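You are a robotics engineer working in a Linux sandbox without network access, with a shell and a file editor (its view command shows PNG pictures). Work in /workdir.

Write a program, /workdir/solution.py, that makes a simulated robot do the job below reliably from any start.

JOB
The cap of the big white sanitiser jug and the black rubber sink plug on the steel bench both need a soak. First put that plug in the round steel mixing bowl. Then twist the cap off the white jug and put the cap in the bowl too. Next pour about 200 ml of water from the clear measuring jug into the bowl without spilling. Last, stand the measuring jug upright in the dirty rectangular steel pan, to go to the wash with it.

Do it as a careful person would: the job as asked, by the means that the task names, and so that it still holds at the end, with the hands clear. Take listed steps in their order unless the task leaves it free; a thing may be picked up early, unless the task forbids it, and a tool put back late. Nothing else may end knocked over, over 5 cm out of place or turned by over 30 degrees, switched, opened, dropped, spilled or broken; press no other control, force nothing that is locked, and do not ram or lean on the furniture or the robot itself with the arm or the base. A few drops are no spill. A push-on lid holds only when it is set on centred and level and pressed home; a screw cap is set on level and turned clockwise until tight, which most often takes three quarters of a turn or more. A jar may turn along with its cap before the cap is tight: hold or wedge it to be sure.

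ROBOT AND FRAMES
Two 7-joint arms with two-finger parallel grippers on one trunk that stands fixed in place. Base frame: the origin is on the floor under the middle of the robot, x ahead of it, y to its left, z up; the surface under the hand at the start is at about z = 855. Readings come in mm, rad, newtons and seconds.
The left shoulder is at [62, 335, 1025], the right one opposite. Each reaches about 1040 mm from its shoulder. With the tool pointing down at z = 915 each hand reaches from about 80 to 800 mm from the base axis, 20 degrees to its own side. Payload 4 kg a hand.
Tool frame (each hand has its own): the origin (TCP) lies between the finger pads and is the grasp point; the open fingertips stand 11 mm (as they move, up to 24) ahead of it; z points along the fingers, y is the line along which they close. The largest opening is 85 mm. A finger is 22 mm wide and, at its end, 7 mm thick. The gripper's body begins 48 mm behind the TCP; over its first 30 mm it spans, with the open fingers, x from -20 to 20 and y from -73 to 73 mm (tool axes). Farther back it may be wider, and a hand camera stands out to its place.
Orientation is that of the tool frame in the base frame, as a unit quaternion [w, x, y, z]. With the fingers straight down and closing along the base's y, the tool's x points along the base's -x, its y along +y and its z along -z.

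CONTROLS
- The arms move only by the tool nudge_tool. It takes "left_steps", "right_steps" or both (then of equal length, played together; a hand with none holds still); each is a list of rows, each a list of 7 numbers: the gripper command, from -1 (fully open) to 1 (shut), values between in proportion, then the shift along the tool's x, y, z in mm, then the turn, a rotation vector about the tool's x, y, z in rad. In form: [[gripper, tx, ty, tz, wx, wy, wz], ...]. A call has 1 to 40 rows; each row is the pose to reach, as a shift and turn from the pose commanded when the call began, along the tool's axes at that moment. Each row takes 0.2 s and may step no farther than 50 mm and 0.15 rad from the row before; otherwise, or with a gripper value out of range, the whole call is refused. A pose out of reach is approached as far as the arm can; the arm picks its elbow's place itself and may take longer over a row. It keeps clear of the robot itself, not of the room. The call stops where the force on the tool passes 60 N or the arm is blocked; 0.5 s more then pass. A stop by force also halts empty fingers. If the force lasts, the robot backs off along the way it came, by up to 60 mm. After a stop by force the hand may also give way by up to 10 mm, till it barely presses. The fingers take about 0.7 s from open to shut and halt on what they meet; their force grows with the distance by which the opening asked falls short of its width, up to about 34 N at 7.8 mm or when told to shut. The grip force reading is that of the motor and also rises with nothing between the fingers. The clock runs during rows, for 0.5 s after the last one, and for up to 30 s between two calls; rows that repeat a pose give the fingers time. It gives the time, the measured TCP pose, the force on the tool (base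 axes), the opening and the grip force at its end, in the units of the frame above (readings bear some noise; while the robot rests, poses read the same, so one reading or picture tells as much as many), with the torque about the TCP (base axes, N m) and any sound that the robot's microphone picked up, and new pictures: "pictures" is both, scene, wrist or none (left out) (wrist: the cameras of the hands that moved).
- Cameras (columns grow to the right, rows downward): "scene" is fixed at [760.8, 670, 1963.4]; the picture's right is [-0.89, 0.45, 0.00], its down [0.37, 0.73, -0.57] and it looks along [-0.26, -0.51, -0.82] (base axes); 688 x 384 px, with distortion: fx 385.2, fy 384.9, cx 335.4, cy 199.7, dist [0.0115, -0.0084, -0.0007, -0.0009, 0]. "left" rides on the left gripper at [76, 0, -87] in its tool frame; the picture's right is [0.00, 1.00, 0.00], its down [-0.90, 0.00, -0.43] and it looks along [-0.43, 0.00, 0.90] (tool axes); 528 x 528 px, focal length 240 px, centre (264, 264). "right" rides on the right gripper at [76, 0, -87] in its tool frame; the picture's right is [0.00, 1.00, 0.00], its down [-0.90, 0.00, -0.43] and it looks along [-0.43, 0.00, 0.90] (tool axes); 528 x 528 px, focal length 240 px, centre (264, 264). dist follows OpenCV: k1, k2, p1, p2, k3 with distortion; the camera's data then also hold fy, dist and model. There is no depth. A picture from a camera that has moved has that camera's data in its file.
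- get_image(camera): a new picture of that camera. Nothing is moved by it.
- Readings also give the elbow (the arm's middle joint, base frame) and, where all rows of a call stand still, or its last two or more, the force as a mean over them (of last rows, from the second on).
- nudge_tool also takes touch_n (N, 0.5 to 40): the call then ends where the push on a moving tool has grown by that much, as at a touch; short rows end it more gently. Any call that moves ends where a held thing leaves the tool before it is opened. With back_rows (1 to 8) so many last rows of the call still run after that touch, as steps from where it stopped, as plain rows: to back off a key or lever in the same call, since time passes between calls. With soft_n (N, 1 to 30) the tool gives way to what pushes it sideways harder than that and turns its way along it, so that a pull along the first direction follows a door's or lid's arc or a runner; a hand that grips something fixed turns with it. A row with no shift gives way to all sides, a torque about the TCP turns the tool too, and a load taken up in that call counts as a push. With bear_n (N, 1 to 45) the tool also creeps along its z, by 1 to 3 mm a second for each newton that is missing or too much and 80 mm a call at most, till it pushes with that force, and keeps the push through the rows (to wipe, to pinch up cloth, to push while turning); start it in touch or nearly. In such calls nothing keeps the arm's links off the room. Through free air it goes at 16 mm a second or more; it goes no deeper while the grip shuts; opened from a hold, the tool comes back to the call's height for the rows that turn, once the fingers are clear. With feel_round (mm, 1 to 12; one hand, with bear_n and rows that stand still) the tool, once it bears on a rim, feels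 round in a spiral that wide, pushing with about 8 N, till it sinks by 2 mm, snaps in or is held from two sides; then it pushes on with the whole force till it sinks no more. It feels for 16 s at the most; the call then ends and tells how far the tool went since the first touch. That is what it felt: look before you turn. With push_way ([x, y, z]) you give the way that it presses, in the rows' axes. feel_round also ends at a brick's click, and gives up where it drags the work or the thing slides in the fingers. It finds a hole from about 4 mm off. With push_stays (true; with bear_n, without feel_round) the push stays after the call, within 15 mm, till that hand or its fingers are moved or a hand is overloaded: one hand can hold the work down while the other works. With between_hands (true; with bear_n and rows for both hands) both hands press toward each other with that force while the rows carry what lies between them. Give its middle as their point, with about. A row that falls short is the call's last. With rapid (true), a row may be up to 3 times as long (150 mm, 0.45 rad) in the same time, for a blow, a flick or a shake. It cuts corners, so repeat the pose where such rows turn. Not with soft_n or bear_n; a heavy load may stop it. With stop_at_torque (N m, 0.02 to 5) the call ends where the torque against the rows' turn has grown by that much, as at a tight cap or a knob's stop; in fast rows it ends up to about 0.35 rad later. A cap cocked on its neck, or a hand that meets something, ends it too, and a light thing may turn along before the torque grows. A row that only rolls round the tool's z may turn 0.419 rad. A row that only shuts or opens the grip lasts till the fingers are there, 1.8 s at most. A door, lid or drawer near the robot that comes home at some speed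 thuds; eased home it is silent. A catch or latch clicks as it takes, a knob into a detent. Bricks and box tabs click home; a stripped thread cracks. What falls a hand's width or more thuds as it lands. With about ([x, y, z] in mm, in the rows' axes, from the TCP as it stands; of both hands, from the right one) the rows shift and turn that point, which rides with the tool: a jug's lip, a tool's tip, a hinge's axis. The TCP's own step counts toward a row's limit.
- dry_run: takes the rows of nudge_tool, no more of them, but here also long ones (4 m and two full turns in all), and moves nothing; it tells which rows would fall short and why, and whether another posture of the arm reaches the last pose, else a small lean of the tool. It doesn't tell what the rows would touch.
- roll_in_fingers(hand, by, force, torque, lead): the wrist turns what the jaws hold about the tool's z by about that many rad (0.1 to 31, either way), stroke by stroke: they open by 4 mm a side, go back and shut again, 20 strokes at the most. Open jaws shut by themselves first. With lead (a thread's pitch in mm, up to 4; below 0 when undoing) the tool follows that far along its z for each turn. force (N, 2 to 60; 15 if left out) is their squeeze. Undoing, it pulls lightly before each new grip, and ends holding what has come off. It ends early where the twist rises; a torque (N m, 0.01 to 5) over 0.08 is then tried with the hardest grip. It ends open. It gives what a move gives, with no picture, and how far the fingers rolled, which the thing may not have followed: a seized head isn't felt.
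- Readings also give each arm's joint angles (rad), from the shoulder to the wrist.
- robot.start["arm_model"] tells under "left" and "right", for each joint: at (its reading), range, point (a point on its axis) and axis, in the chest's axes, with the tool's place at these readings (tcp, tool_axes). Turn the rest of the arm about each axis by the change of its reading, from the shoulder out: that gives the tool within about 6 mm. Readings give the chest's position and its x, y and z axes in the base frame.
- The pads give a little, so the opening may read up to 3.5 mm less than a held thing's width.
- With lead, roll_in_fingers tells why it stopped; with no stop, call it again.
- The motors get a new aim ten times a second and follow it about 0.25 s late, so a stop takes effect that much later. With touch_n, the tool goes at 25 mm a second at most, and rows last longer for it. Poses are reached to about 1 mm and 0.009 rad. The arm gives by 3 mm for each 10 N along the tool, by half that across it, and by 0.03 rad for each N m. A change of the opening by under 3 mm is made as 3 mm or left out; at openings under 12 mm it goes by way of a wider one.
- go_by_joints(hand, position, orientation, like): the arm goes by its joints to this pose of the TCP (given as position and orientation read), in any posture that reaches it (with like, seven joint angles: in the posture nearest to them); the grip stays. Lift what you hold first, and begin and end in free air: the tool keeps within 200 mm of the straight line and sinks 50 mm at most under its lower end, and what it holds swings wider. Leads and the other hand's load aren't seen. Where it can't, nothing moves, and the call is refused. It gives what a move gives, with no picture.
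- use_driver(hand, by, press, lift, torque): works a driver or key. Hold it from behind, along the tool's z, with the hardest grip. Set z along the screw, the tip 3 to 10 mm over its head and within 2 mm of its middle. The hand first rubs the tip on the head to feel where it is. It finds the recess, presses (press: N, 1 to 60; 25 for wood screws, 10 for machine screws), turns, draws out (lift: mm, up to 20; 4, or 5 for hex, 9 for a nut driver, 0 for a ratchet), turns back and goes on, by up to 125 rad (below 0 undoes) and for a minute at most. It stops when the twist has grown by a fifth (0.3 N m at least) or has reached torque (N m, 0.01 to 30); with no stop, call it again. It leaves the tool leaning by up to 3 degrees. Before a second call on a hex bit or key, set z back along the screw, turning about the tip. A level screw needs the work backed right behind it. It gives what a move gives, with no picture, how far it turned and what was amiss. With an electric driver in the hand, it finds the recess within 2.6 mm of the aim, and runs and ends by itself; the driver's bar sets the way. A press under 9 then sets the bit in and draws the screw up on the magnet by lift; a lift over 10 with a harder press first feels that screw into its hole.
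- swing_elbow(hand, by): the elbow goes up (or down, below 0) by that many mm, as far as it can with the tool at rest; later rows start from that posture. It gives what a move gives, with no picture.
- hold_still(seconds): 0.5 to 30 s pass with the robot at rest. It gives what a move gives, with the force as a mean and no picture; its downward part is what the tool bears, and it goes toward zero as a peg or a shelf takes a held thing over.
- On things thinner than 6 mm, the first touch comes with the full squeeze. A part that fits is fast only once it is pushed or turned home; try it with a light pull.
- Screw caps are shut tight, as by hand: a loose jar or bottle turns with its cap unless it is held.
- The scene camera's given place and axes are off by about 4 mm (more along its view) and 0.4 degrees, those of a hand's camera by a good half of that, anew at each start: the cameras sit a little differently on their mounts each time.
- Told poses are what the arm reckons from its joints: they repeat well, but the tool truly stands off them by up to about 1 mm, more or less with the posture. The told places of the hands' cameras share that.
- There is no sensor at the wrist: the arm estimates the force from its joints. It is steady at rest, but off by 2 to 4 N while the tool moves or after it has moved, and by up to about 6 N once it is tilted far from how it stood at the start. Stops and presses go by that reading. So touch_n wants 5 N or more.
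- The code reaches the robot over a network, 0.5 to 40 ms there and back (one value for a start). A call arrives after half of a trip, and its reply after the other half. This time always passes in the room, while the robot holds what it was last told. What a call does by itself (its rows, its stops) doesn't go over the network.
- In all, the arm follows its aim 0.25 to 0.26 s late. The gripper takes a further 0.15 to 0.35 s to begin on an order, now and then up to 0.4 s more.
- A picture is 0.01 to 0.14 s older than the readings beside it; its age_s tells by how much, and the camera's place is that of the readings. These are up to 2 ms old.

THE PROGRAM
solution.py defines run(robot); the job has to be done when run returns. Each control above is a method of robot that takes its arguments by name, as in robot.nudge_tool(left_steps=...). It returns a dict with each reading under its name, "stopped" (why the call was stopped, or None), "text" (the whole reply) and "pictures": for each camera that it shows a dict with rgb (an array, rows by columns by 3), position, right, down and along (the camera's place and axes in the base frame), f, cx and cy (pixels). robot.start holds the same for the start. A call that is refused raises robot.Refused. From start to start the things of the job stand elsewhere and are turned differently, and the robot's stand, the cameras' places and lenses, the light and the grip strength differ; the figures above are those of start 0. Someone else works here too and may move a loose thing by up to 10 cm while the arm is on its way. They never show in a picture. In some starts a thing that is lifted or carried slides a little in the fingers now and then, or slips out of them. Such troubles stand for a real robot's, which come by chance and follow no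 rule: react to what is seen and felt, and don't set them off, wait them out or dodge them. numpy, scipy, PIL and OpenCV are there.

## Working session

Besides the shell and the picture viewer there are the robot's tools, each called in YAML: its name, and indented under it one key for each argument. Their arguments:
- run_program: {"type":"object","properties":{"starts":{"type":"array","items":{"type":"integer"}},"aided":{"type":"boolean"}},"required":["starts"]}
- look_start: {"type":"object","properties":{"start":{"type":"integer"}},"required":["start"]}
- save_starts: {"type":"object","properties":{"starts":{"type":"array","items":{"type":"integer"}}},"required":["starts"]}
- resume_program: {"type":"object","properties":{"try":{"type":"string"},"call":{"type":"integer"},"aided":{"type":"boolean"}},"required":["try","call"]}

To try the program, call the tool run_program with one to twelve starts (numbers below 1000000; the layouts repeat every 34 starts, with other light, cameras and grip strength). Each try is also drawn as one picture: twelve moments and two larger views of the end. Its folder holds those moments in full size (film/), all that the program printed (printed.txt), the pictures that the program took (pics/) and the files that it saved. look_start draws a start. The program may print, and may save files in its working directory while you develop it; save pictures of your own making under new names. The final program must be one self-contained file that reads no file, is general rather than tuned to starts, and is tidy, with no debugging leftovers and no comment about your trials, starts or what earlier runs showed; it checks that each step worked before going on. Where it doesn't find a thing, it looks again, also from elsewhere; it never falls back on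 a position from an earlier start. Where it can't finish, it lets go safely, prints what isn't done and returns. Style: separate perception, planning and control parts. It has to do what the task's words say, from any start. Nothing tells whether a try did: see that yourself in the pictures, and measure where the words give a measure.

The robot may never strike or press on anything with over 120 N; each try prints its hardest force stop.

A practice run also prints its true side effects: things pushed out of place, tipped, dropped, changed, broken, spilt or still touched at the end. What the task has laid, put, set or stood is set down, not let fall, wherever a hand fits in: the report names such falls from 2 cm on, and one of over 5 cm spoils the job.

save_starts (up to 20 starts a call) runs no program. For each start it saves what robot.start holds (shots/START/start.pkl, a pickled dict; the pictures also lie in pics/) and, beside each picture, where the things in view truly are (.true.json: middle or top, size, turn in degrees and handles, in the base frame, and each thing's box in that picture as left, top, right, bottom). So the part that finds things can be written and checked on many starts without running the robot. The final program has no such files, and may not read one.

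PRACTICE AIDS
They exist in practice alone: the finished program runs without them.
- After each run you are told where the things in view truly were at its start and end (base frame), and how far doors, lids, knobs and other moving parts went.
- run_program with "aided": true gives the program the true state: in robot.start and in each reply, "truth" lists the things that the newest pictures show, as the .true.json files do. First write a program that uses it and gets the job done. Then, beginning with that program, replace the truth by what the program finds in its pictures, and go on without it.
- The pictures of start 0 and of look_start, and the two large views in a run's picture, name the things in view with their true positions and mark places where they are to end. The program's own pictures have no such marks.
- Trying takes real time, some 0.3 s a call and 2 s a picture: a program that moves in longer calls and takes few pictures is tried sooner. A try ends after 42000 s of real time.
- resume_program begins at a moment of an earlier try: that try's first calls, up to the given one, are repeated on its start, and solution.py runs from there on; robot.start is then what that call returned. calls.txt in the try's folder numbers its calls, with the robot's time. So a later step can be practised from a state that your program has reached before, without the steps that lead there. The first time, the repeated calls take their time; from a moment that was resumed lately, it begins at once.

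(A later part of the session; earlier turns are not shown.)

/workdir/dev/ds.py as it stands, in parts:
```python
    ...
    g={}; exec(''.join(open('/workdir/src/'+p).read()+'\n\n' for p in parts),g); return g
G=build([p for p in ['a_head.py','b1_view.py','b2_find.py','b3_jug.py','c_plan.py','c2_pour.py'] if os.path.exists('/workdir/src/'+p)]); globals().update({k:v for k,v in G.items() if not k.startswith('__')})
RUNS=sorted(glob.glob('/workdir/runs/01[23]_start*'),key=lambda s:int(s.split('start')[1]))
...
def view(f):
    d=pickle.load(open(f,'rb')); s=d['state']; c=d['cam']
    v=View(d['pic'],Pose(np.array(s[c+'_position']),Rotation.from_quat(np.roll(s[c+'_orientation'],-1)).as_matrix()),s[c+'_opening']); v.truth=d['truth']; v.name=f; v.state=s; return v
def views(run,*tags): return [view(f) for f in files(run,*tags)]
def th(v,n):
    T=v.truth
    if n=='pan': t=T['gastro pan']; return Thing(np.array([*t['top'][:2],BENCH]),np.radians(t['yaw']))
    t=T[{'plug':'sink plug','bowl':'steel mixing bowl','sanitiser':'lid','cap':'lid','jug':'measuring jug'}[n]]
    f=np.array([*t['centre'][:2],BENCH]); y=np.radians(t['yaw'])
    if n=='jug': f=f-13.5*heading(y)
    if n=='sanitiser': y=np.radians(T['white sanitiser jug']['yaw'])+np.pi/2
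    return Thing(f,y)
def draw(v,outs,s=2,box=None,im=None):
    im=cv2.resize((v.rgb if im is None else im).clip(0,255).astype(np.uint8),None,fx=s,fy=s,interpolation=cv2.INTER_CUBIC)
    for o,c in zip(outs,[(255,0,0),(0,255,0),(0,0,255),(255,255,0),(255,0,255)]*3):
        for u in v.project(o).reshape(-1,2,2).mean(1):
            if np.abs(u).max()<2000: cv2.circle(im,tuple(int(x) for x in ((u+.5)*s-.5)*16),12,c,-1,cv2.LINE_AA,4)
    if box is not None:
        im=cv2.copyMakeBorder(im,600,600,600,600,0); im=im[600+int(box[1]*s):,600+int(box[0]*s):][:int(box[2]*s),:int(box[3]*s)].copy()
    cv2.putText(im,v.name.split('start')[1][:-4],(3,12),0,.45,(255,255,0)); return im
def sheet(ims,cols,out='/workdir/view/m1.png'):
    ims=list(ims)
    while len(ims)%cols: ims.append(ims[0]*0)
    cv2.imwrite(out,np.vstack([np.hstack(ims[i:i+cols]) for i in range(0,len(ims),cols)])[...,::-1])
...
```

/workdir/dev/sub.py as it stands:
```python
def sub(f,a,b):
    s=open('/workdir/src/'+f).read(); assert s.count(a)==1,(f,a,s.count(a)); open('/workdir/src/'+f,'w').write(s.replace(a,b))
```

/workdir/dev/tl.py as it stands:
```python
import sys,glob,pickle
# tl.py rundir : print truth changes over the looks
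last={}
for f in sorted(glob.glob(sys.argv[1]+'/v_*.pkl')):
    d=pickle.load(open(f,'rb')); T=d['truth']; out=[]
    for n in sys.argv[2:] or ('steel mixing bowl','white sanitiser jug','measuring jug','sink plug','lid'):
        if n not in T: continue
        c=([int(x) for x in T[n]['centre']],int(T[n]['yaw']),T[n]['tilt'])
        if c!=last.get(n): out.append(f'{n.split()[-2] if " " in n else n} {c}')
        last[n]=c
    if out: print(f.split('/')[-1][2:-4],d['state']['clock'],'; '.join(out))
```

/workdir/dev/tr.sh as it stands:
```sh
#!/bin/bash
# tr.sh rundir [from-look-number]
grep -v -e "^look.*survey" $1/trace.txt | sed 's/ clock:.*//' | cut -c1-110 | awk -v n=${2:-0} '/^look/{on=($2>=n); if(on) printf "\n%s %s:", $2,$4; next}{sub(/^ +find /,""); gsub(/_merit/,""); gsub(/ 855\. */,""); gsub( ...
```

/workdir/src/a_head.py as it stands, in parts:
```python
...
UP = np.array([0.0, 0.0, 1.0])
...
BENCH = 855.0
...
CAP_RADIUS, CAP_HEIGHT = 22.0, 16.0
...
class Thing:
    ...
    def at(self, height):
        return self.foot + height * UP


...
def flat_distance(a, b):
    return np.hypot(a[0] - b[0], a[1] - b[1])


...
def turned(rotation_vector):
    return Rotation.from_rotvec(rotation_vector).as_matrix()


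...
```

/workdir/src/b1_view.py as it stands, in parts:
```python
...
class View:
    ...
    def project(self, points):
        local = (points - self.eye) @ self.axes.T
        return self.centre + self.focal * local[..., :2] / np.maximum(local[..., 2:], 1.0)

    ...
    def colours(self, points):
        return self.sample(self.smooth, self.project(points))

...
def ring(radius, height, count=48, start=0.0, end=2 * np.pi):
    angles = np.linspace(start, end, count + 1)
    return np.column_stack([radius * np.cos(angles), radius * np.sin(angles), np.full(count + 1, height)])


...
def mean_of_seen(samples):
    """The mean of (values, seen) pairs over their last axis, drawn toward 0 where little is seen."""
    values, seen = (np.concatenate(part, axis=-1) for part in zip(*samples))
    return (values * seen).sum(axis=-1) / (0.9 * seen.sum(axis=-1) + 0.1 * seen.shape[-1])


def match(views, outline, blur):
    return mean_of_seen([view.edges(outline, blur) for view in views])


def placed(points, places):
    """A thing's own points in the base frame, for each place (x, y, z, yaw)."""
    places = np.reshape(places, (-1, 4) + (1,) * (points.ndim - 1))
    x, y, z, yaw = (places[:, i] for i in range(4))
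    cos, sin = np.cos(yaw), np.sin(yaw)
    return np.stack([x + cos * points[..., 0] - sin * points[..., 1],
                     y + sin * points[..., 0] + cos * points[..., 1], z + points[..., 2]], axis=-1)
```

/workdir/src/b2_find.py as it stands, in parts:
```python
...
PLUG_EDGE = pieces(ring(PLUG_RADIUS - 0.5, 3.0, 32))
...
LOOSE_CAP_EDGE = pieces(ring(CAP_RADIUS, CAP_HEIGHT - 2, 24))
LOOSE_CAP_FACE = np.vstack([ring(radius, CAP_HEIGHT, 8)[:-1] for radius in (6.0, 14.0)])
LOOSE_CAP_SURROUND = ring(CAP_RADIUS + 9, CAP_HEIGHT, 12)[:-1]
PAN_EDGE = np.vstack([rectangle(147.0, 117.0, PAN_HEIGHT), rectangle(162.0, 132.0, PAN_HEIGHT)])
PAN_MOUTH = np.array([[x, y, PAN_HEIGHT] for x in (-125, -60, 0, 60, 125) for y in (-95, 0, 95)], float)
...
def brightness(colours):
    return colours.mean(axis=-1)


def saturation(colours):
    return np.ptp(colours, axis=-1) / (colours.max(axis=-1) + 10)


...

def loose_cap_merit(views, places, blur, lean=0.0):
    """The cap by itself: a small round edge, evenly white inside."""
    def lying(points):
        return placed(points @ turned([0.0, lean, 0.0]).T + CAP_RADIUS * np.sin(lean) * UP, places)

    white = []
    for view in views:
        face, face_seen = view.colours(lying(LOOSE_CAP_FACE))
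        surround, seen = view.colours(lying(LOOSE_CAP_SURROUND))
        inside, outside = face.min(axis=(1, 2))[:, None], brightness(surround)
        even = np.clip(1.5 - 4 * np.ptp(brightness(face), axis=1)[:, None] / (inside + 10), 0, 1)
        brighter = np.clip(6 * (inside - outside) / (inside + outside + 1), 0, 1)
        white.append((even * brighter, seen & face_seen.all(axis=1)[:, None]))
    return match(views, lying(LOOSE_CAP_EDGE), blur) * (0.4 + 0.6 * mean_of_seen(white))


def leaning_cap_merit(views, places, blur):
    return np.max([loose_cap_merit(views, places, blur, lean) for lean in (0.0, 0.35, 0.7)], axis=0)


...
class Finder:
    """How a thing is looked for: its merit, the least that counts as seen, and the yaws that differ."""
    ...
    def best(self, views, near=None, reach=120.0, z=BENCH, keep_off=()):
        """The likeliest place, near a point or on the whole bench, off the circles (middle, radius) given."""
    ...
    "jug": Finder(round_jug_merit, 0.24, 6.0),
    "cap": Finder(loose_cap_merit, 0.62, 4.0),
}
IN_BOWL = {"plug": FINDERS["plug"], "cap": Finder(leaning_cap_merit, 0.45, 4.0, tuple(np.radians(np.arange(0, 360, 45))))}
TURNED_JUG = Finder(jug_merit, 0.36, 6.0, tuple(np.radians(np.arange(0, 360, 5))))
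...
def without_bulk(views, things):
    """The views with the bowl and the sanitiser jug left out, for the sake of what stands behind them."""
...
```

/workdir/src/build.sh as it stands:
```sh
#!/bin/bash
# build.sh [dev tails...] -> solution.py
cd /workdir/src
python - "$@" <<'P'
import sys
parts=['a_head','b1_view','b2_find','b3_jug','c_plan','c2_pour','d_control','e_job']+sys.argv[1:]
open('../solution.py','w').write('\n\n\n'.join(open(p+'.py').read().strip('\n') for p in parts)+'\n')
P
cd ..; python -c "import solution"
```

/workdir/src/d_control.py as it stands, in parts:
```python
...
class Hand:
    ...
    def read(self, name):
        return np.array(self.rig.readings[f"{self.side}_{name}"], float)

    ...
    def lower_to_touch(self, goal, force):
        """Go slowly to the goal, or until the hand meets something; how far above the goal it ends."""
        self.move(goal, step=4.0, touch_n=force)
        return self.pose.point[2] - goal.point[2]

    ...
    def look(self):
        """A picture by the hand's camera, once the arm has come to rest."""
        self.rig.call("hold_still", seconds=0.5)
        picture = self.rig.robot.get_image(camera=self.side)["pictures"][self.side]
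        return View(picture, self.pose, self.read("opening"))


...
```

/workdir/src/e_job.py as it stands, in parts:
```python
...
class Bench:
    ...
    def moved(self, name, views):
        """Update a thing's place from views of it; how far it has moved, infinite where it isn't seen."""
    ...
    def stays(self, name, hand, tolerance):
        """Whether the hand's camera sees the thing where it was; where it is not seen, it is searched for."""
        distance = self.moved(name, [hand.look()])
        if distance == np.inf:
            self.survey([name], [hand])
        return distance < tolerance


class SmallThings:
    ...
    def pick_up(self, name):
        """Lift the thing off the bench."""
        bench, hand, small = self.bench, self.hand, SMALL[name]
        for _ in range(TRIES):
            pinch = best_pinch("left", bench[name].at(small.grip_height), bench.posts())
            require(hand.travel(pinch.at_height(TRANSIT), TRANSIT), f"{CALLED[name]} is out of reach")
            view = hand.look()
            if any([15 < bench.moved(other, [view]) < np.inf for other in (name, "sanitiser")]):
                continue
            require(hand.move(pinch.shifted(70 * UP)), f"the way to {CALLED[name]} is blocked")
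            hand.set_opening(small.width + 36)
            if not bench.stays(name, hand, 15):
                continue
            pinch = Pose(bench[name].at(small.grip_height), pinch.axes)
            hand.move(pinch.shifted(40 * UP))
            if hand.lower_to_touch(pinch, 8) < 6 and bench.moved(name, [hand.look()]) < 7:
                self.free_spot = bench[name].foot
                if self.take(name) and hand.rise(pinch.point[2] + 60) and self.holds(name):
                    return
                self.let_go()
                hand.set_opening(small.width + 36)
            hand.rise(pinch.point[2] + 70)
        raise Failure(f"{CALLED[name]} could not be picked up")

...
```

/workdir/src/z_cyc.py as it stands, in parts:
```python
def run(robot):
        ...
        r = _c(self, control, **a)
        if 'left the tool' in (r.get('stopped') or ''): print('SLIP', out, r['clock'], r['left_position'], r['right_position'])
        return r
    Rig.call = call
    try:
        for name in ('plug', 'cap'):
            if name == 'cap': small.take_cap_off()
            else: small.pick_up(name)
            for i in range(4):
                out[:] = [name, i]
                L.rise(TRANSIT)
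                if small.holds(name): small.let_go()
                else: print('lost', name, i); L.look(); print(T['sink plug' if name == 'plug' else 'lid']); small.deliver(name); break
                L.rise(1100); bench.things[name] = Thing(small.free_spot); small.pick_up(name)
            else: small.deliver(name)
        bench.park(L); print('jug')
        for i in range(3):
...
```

```bash
cd /workdir; cat > dev/t24.py <<'E'
import sys; sys.path.insert(0,'/workdir/dev')
from ds import *
ims=[]
for f in ['runs/019_start23/v_005_left_pick_up-stays.pkl','runs/019_start23/v_006_left_pick_up.pkl']:
    v=view(f); t=th(v,'plug'); ims.append(draw(v,[placed(PLUG_EDGE,np.append(t.foot,0))],s=1.3))
    print(v.tool.point, t.foot)
sheet(ims,2)
E
python dev/t24.py; for r in runs/019_start*; do echo $r; grep -A1 -E "^look .* pick_up " $r/trace.txt | grep -E "plug_merit" | awk '{print $NF}' | tr '\n' ' '; echo; done
```

```text
[469.3 672.5 963.3] [471. 673. 855.]
[470.7 671.3 893.6] [471. 673. 855.]
runs/019_start21
0.91 0.75 0.92 0.73 0.91 0.72 0.92 0.75 0.91 0.71 0.91 0.74 
runs/019_start22
0.92 0.82 0.93 0.93 0.83 0.93 0.83 0.92 0.83 0.93 0.83 
runs/019_start23
0.85 0.5 0.84 0.5 0.86 0.49 0.85 0.5 0.86 0.51 
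runs/019_start24
0.92 0.71 0.93 0.72 0.92 0.8 0.93 0.72 0.93 0.72 0.93 0.71 
runs/019_start25
0.93 0.85 0.93 0.85 0.93 0.84 0.93 0.84 0.93 0.83 
runs/019_start27
0.94 0.82 0.94 0.82 0.94 0.83 0.94 0.82 0.94 0.81 
runs/019_start28
0.87 0.74 0.88 0.76 0.88 0.77 0.88 0.77 0.88 0.75 
runs/019_start29
0.87 0.63 0.89 0.63 0.89 0.61 0.89 0.65 0.88 0.65 
runs/019_start30
0.93 0.81 0.93 0.82 0.93 0.81 0.93 0.81 0.93 0.82 
runs/019_start31
0.9 0.59 0.91 0.55 0.91 0.55 0.91 0.54 0.9 0.57 
runs/019_start32
0.91 0.82 0.91 0.81 0.91 0.83 0.91 0.82 0.91 0.83 
runs/019_start5
0.94 0.76 0.93 0.78 0.93 0.79 0.93 0.79 0.93 0.74 
```

View /workdir/view/m1.png

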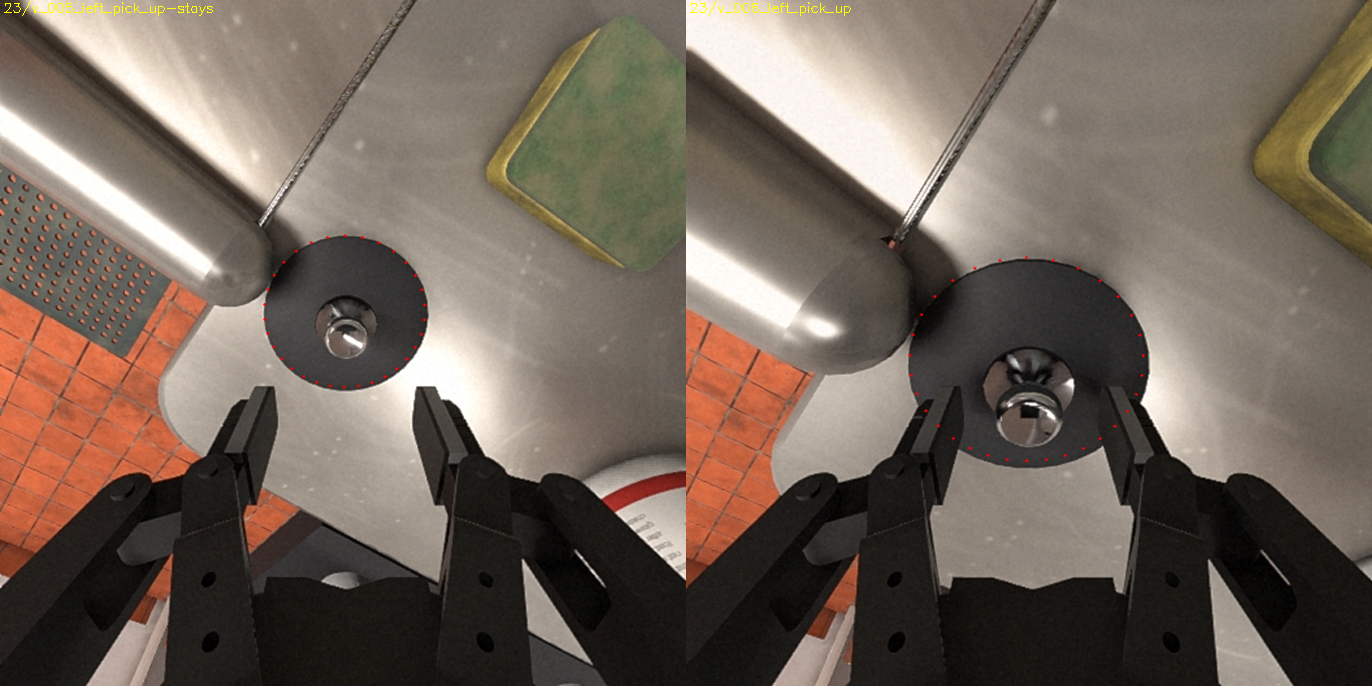

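```bash
cd /workdir; for s in 5 21 22 27 30; do echo == $s; n=$(grep -E "^look" runs/019_start$s/trace.txt | grep reach_round | tail -1 | awk '{print $2}'); dev/tr.sh runs/019_start$s $n; python dev/tl.py runs/019_start$s lid | tail -3; done
```

```text
== 5

24 reach_round_neck: sanitiser [473.58 436.22] 0.0 0.62;  short left [ 475. 434.8 1163.8] [-0.19 0.28 0.08 1.15 -0.02 1.71 -2.53]; left_position: [475.0, 434.8, 1163.8]; left_orientation: [-0.001, 0.168, 0.986, 0.0]; left_wrist_force: [-0.4, -0.6, 0.0]; left_moment: [-0.11, 0.02, -0.38]; left_opening: 43.6; left_finger_force: 31.3; left_joint angles: [-0.192, 0.279, 0.084, 1.15, -0.023, 1.714, -2.534]; left_elbow: [174.1,;
25 pick_up: loose_cap [373.75 614.75] 0.0 0.21; sanitiser [475.46 437.91] 0.0 0.61;
26 pick_up-stays: loose_cap [374.31 614.38] 0.0 0.49;
27 search:
28 search: loose_cap [729.19 371.81] 0.0 0.26;
29 search:
30 search:
31 search:
32 search: loose_cap [373.25 613.88] 0.0 0.25;
000_left_search 16.9 lid ([475, 435, 1143], -125, 0)
025_left_pick_up 243.7 lid ([375, 616, 863], 67, 0)
== 21

27 reach_round_neck: sanitiser [507.31 440.27] 0.0 0.56;  short left [ 506.5 438.5 1166.1] [-0.11 0.37 0.22 1.01 -0.08 1.77 -2.49]; left_position: [506.5, 438.5, 1166.1]; left_orientation: [-0.004, 0.17, 0.985, -0.002]; left_wrist_force: [-0.3, -0.4, -1.0]; left_moment: [0.12, -0.05, -0.03]; left_opening: 43.6; left_finger_force: 24.1; left_joint angles: [-0.112, 0.372, 0.225, 1.014, -0.082, 1.772, -2.492]; left_elbow: [21;
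28 pick_up: loose_cap [459.81 646.62] 0.0 0.52; sanitiser [511.62 434.84] 0.0 0.43;
29 pick_up-stays: loose_cap [458.69 645.5 ] 0.0 0.52;
30 search:
31 search: loose_cap [456.88 643.06] 0.0 0.74;
32 pick_up: loose_cap [460.31 646.31] 0.0 0.42; sanitiser [512.18 434.46] 0.0 0.39;
33 pick_up-stays: loose_cap [458.38 644.94] 0.0 0.5;
34 search:
35 search: loose_cap [458. 646.44] 0.0 0.74;
36 pick_up: loose_cap [459.94 645.88] 0.0 0.32; sanitiser [511.62 435.02] 0.0 0.39;
37 pick_up-stays: loose_cap [458.38 644.94] 0.0 0.4;
38 search:
39 search: loose_cap [458. 644.94] 0.0 0.74;
40 pick_up: loose_cap [460.12 646.44] 0.0 0.34; sanitiser [510.87 436.15] 0.0 0.39;
41 pick_up-stays: loose_cap [458.38 644.94] 0.0 0.43;
42 search:
43 search: loose_cap [457.62 644.38] 0.0 0.73;
44 pick_up: loose_cap [459.94 646.31] 0.0 0.33; sanitiser [511.62 435.77] 0.0 0.39;
45 pick_up-stays: loose_cap [458.75 644.94] 0.0 0.44;
46 search:
47 search: loose_cap [457.25 644. ] 0.0 0.75;
000_left_search 16.9 lid ([508, 438, 1143], -129, 0)
028_left_pick_up 261.8 lid ([457, 647, 863], 65, 0)
== 22

26 reach_round_neck: sanitiser [405.9 321.53] 0.0 0.56;  short left [ 406.3 323.4 1168.7] [-0.38 0.1 -0.45 1.37 0.05 1.68 -2.62]; left_position: [406.3, 323.4, 1168.7]; left_orientation: [-0.001, 0.293, 0.956, 0.002]; left_wrist_force: [-0.2, -1.3, -0.5]; left_moment: [0.16, -0.02, -0.08]; left_opening: 44.0; left_finger_force: 31.7; left_joint angles: [-0.377, 0.103, -0.454, 1.37, 0.051, 1.681, -2.616]; left_elbow: [95.;
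27 pick_up: loose_cap [607.94 500.94] 0.0 0.79; sanitiser [399.71 336.15] 0.0 0.3;
28 pick_up-stays: loose_cap [608.69 501.31] 0.0 0.42;
29 search:
30 search: loose_cap [607.75 502.5 ] 0.0 0.89;
31 pick_up: loose_cap [607.94 501.19] 0.0 0.8; sanitiser [398.21 332.96] 0.0 0.38;
32 pick_up-stays: loose_cap [608.69 501. ] 0.0 0.48;
33 search:
34 search: loose_cap [608.31 502.88] 0.0 0.88;
35 pick_up: loose_cap [607.94 500.75] 0.0 0.8; sanitiser [398.77 332.4 ] 0.0 0.36;
36 pick_up-stays: loose_cap [608.69 501.12] 0.0 0.49;
37 search:
38 search: loose_cap [607.38 502.5 ] 0.0 0.89;
39 pick_up: loose_cap [607.94 501. ] 0.0 0.82; sanitiser [398.02 335.03] 0.0 0.37;
40 pick_up-stays: loose_cap [608.88 501.19] 0.0 0.51;
41 search:
42 search: loose_cap [608.31 503.06] 0.0 0.89;
43 pick_up: loose_cap [607.56 501.12] 0.0 0.82; sanitiser [398.77 333.34] 0.0 0.36;
44 pick_up-stays: loose_cap [608.69 500.94] 0.0 0.48;
45 search:
46 search: loose_cap [608.5 503.44] 0.0 0.89;
000_left_search 17.1 lid ([407, 323, 1143], 10, 0)
027_left_pick_up 262.0 lid ([611, 500, 863], -120, 0)
== 27

24 reach_round_neck: sanitiser [484.69 233.63] 0.0 0.59;  short left [ 486.2 231.9 1166.1] [ 0.3 0.3 0.13 1.11 -0.04 1.73 -2.54]; left_position: [486.2, 231.9, 1166.1]; left_orientation: [0.002, 0.386, 0.922, -0.003]; left_wrist_force: [1.2, -1.0, -2.0]; left_moment: [0.22, -0.1, 0.09]; left_opening: 43.6; left_finger_force: 34.0; left_joint angles: [0.3, 0.302, 0.126, 1.114, -0.044, 1.726, -2.538]; left_elbow: [182.0, 2;
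25 pick_up: loose_cap [449.44 463.5 ] 0.0 0.29; sanitiser [487.69 231.75] 0.0 0.42;
26 pick_up-stays: loose_cap [450. 464.06] 0.0 0.7;
27 pick_up: loose_cap [450.19 463.5 ] 0.0 0.31;
28 pick_up: loose_cap [449.62 462.75] 0.0 0.25; sanitiser [487.88 231.19] 0.0 0.42;
29 pick_up-stays: loose_cap [449.62 463.69] 0.0 0.68;
30 pick_up: loose_cap [450.19 463.5 ] 0.0 0.3;
31 pick_up: loose_cap [449.62 463.31] 0.0 0.28; sanitiser [487.5 231. ] 0.0 0.42;
32 pick_up-stays: loose_cap [449.62 463.88] 0.0 0.66;
33 pick_up: loose_cap [450.56 463.69] 0.0 0.3;
34 pick_up: loose_cap [449.44 463.12] 0.0 0.21; sanitiser [487.69 231.57] 0.0 0.41;
35 pick_up-stays: loose_cap [449.81 463.69] 0.0 0.69;
36 pick_up: loose_cap [450.56 463.31] 0.0 0.3;
37 pick_up: loose_cap [449.62 462.94] 0.0 0.27; sanitiser [488.07 231.57] 0.0 0.42;
38 pick_up-stays: loose_cap [450. 463.69] 0.0 0.69;
39 pick_up: loose_cap [450.38 463.31] 0.0 0.29;
000_left_search 17.3 lid ([486, 231, 1143], 149, 0)
025_left_pick_up 240.5 lid ([448, 464, 863], -8, 0)
== 30

24 reach_round_neck: sanitiser [428.43 317.05] 0.0 0.65;  short left [ 429.3 316.3 1167.7] [-0.19 0.15 -0.28 1.31 0.04 1.69 -2.6 ]; left_position: [429.3, 316.3, 1167.7]; left_orientation: [-0.002, 0.307, 0.952, -0.001]; left_wrist_force: [-1.0, -0.8, -3.7]; left_moment: [0.15, -0.16, -0.02]; left_opening: 44.0; left_finger_force: 32.3; left_joint angles: [-0.19, 0.152, -0.276, 1.309, 0.04, 1.689, -2.595]; left_elbow: [120;
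25 pick_up: loose_cap [438.5 533.31] 0.0 0.3; sanitiser [431.06 314.8 ] 0.0 0.45;
26 pick_up-stays: loose_cap [437.75 532.56] 0.0 0.59;
27 search:
28 search: loose_cap [441.06 531.44] 0.0 0.6;
29 search:
30 search:
31 search:
32 search: loose_cap [440.5 531.81] 0.0 0.43;
000_left_search 17.4 lid ([430, 316, 1143], -49, 0)
025_left_pick_up 243.9 lid ([436, 534, 863], 149, 0)
```

```bash
cd /workdir; cat > dev/t25.py <<'E'
import sys; sys.path.insert(0,'/workdir/dev')
from ds import *
ims=[]
for s,ns in ((5,(25,26,27,28)),(21,(28,29,30,31)),(22,(27,28,29,30)),(27,(25,26,27,28)),(30,(25,26,27,28))):
  for n in ns:
    v=view(glob.glob(f'runs/019_start{s}/v_{n:03d}_*.pkl')[0]); t=th(v,'cap'); c=v.project(t.at(16))
    d=np.linalg.norm(v.eye-t.foot); w=int(240*130/d)
    im=draw(v,[],s=260/w,box=(c[0]-w/2,c[1]-w/2,w,w)); ims.append(cv2.resize(im,(260,260)))
sheet(ims,4)
E
python dev/t25.py
```

```text
(no output)
```

View /workdir/view/m1.png

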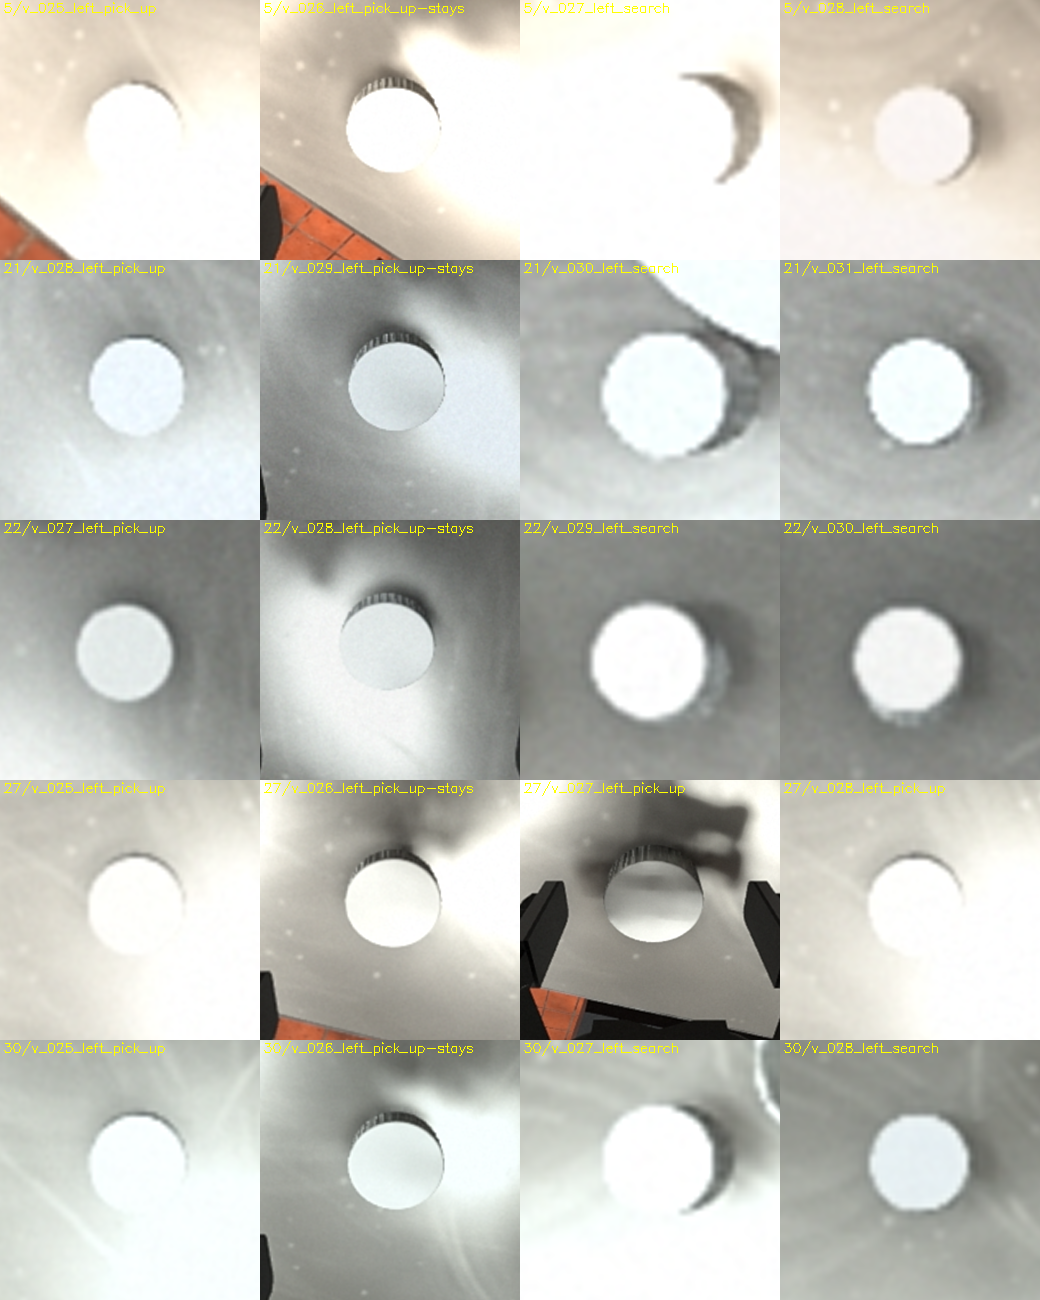

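```bash
cd /workdir; cat > dev/t26.py <<'E'
import sys; sys.path.insert(0,'/workdir/dev')
from ds import *
def m2(views, places, blur, lean=0.0):
    def lying(points):
        return placed(points @ turned([0.0, lean, 0.0]).T + CAP_RADIUS * np.sin(lean) * UP, places)
    white=[]
    for view in views:
        face, seen = view.colours(lying(LOOSE_CAP_FACE))
        light=brightness(face)
        pale=np.clip(2.5*light.mean(axis=1)/view.usual_light-1.25,0,1)*np.clip(2-8*saturation(face).mean(axis=1),0,1)
        even=np.clip(1.5-4*light.std(axis=1)*3/(light.mean(axis=1)+10),0,1)
        white.append(((pale*(0.5+0.5*even))[:,None],seen.all(axis=1)[:,None]))
    return match(views, lying(LOOSE_CAP_EDGE), blur)*(0.4+0.6*mean_of_seen(white))
F=Finder(m2,0.5,4.0)
for run in sorted(glob.glob('runs/019_start*')):
    fs=sorted(glob.glob(run+'/v_*.pkl')); i0=max([i for i,f in enumerate(fs) if 'reach_round' in f] or [999])
    if i0==999: continue
    V=[view(f) for f in fs[i0+1:i0+10]]; out=[]
    for v in V:
        if 'search' in v.name: continue
        t=th(v,'cap'); b=F.best([v],t.foot); o=F.best([v],t.foot,keep_off=[(t.foot,30)])
        out.append(f'{v.tool.point[2]:.0f}:{b.score:.2f}/{o.score:.2f}({flat_distance(b.foot,t.foot):.0f})')
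        if len(out)==3: break
    v0=view(fs[0]); things={'bowl':th(v0,'bowl'),'sanitiser':th(v0,'sanitiser')}
    S=[v for v in V if 'search' in v.name]
    for n in (2,6):
      if len(S)>=n:
        t=th(S[0],'cap'); W=without_bulk(S[:n],things); b=F.best(W); o=F.best(W,keep_off=[(t.foot,30)])
        out.append(f'S{n}:{b.score:.2f}/{o.score:.2f}({flat_distance(b.foot,t.foot):.0f}) {o.foot[:2].round()}')
    print(run[-2:],*out)
E
python dev/t26.py
```

```text
21 1224:0.72/0.32(3) 951:0.76/0.27(3) 1225:0.59/0.32(3) S2:0.78/0.31(2) [465. 771.]
22 1225:0.85/0.42(3) 950:0.67/0.28(3) 1224:0.86/0.37(3) S2:0.89/0.32(4) [511. 767.]
24 1224:0.71/0.21(4) 950:0.71/0.35(4) 1225:0.74/0.21(4) S2:0.88/0.26(5) [324. 347.]
25 1224:0.59/0.26(3) 950:0.80/0.32(2) 1225:0.57/0.26(2) S2:0.72/0.34(3) [466. 763.]
27 1224:0.51/0.19(2) 949:0.87/0.34(2) 880:0.54/0.36(2)
28 1225:0.67/0.24(6) 949:0.76/0.34(4) 1227:0.68/0.24(5) S2:0.82/0.30(4) [464. 765.]
29 1225:0.48/0.30(2) 949:0.58/0.23(2) 1226:0.62/0.30(2) S2:0.72/0.31(1) [ 462. -244.]
30 1224:0.49/0.21(3) 950:0.83/0.51(2) S2:0.72/0.32(6) [521. 760.] S6:0.54/0.30(5) [520. 762.]
31 1225:0.35/0.23(1) 951:0.59/0.35(1) S2:0.58/0.32(1) [515. 763.] S6:0.49/0.29(2) [515. 764.]
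32 1225:0.69/0.28(1) 950:0.80/0.31(1) 1226:0.73/0.29(1) S2:0.82/0.29(2) [ 496. -386.]
t5 1225:0.40/0.24(2) 950:0.69/0.27(2) S2:0.41/0.27(1) [328. -93.] S6:0.43/0.24(3) [729. 372.]
```

```bash
cd /workdir; python - <<'E'
import sys; sys.path.insert(0,'dev')
from sub import sub
s=open('src/b2_find.py').read()
a=s.index('def loose_cap_merit'); b=s.index('def leaning_cap_merit')
s=s[:a]+'''def loose_cap_merit(views, places, blur, lean=0.0):
    """The cap by itself: a small round edge, pale and even inside."""
    def lying(points):
        return placed(points @ turned([0.0, lean, 0.0]).T + CAP_RADIUS * np.sin(lean) * UP, places)

    white = []
    for view in views:
        face, seen = view.colours(lying(LOOSE_CAP_FACE))
        light = brightness(face).mean(axis=1, keepdims=True)
        pale = np.clip(2.5 * light / view.usual_light - 1.25, 0, 1)
        grey = np.clip(2 - 8 * saturation(face).mean(axis=1, keepdims=True), 0, 1)
        even = np.clip(1.25 - 6 * brightness(face).std(axis=1, keepdims=True) / (light + 10), 0.5, 1)
        white.append((pale * grey * even, seen.all(axis=1, keepdims=True)))
    return match(views, lying(LOOSE_CAP_EDGE), blur) * (0.4 + 0.6 * mean_of_seen(white))


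'''+s[b:]
open('src/b2_find.py','w').write(s)
sub('b2_find.py','LOOSE_CAP_SURROUND = ring(CAP_RADIUS + 9, CAP_HEIGHT, 12)[:-1]\n','')
sub('b2_find.py','Finder(loose_cap_merit, 0.62, 4.0)','Finder(loose_cap_merit, 0.40, 4.0)')
E
cat > dev/t27.py <<'E'
import sys; sys.path.insert(0,'/workdir/dev')
from ds import *
for run in sorted(glob.glob('runs/01[679]_start*')):
    out=[]
    for v in views(run,'lies_in_bowl'):
        b=th(v,'bowl'); c=th(v,'cap'); there=flat_distance(b.foot,c.foot)<100
        r=IN_BOWL['cap'].best([v],b.foot,50,z=BENCH+11); p=IN_BOWL['plug'].best([v],b.foot,50,z=BENCH+4)
        out.append(f"{'CAP' if there else 'no'} {r.score:.2f}"+(f"({flat_distance(r.foot,c.foot):.0f},t{v.truth['lid']['tilt']})" if there else f' p{p.score:.2f}'))
    print(run[5:],*out,sep=' | ')
E
python dev/t27.py
```

```text
016_start1 | no 0.48 p0.77 | CAP 0.88(2,t2)
016_start13 | no 0.52 p0.77 | CAP 0.77(8,t38) | CAP 0.75(8,t38) | CAP 0.81(7,t38)
016_start15 | no 0.52 p0.80 | CAP 0.91(4,t2)
016_start19 | no 0.52 p0.79 | CAP 0.81(8,t41) | CAP 0.82(7,t41) | CAP 0.86(8,t41)
016_start20 | no 0.54 p0.79 | CAP 0.92(2,t0)
016_start26 | no 0.48 p0.79 | CAP 0.88(4,t0)
016_start4 | no 0.49 p0.78 | CAP 0.75(5,t38) | CAP 0.77(5,t38) | CAP 0.74(5,t38)
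016_start6 | no 0.50 p0.77 | CAP 0.86(0,t0)
017_start1 | no 0.48 p0.80 | CAP 0.88(1,t0)
017_start13 | no 0.53 p0.78 | CAP 0.92(2,t0)
017_start15 | no 0.51 p0.80 | CAP 0.89(7,t5)
017_start19 | no 0.52 p0.80 | CAP 0.89(3,t0)
017_start20 | no 0.53 p0.79 | CAP 0.92(2,t0)
017_start4 | no 0.46 p0.78 | CAP 0.90(4,t2)
017_start5 | no 0.51 p0.79 | CAP 0.89(2,t0)
019_start21 | no 0.47 p0.78
019_start22 | no 0.48 p0.80
019_start23
019_start24 | no 0.52 p0.81
019_start25 | no 0.49 p0.81
019_start27 | no 0.54 p0.79
019_start28 | no 0.44 p0.79
019_start29 | no 0.53 p0.78
019_start30 | no 0.53 p0.80
019_start31 | no 0.52 p0.76
019_start32 | no 0.50 p0.79
019_start5 | no 0.53 p0.79
```

```bash
cd /workdir; python - <<'E'
import sys; sys.path.insert(0,'dev')
from sub import sub
sub('b2_find.py','Finder(leaning_cap_merit, 0.45,','Finder(leaning_cap_merit, 0.64,')
sub('e_job.py','''            if hand.lower_to_touch(pinch, 8) < 6 and bench.moved(name, [hand.look()]) < 7:''','''            if hand.lower_to_touch(pinch, 8) < 6 and not 7 < bench.moved(name, [hand.look()]) < np.inf:''')
sub('z_cyc.py',"for i in range(4):","for i in range(0 if name == 'plug' else 2):")
E
src/build.sh z_log z_cyc
```

```text
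(no output)
```

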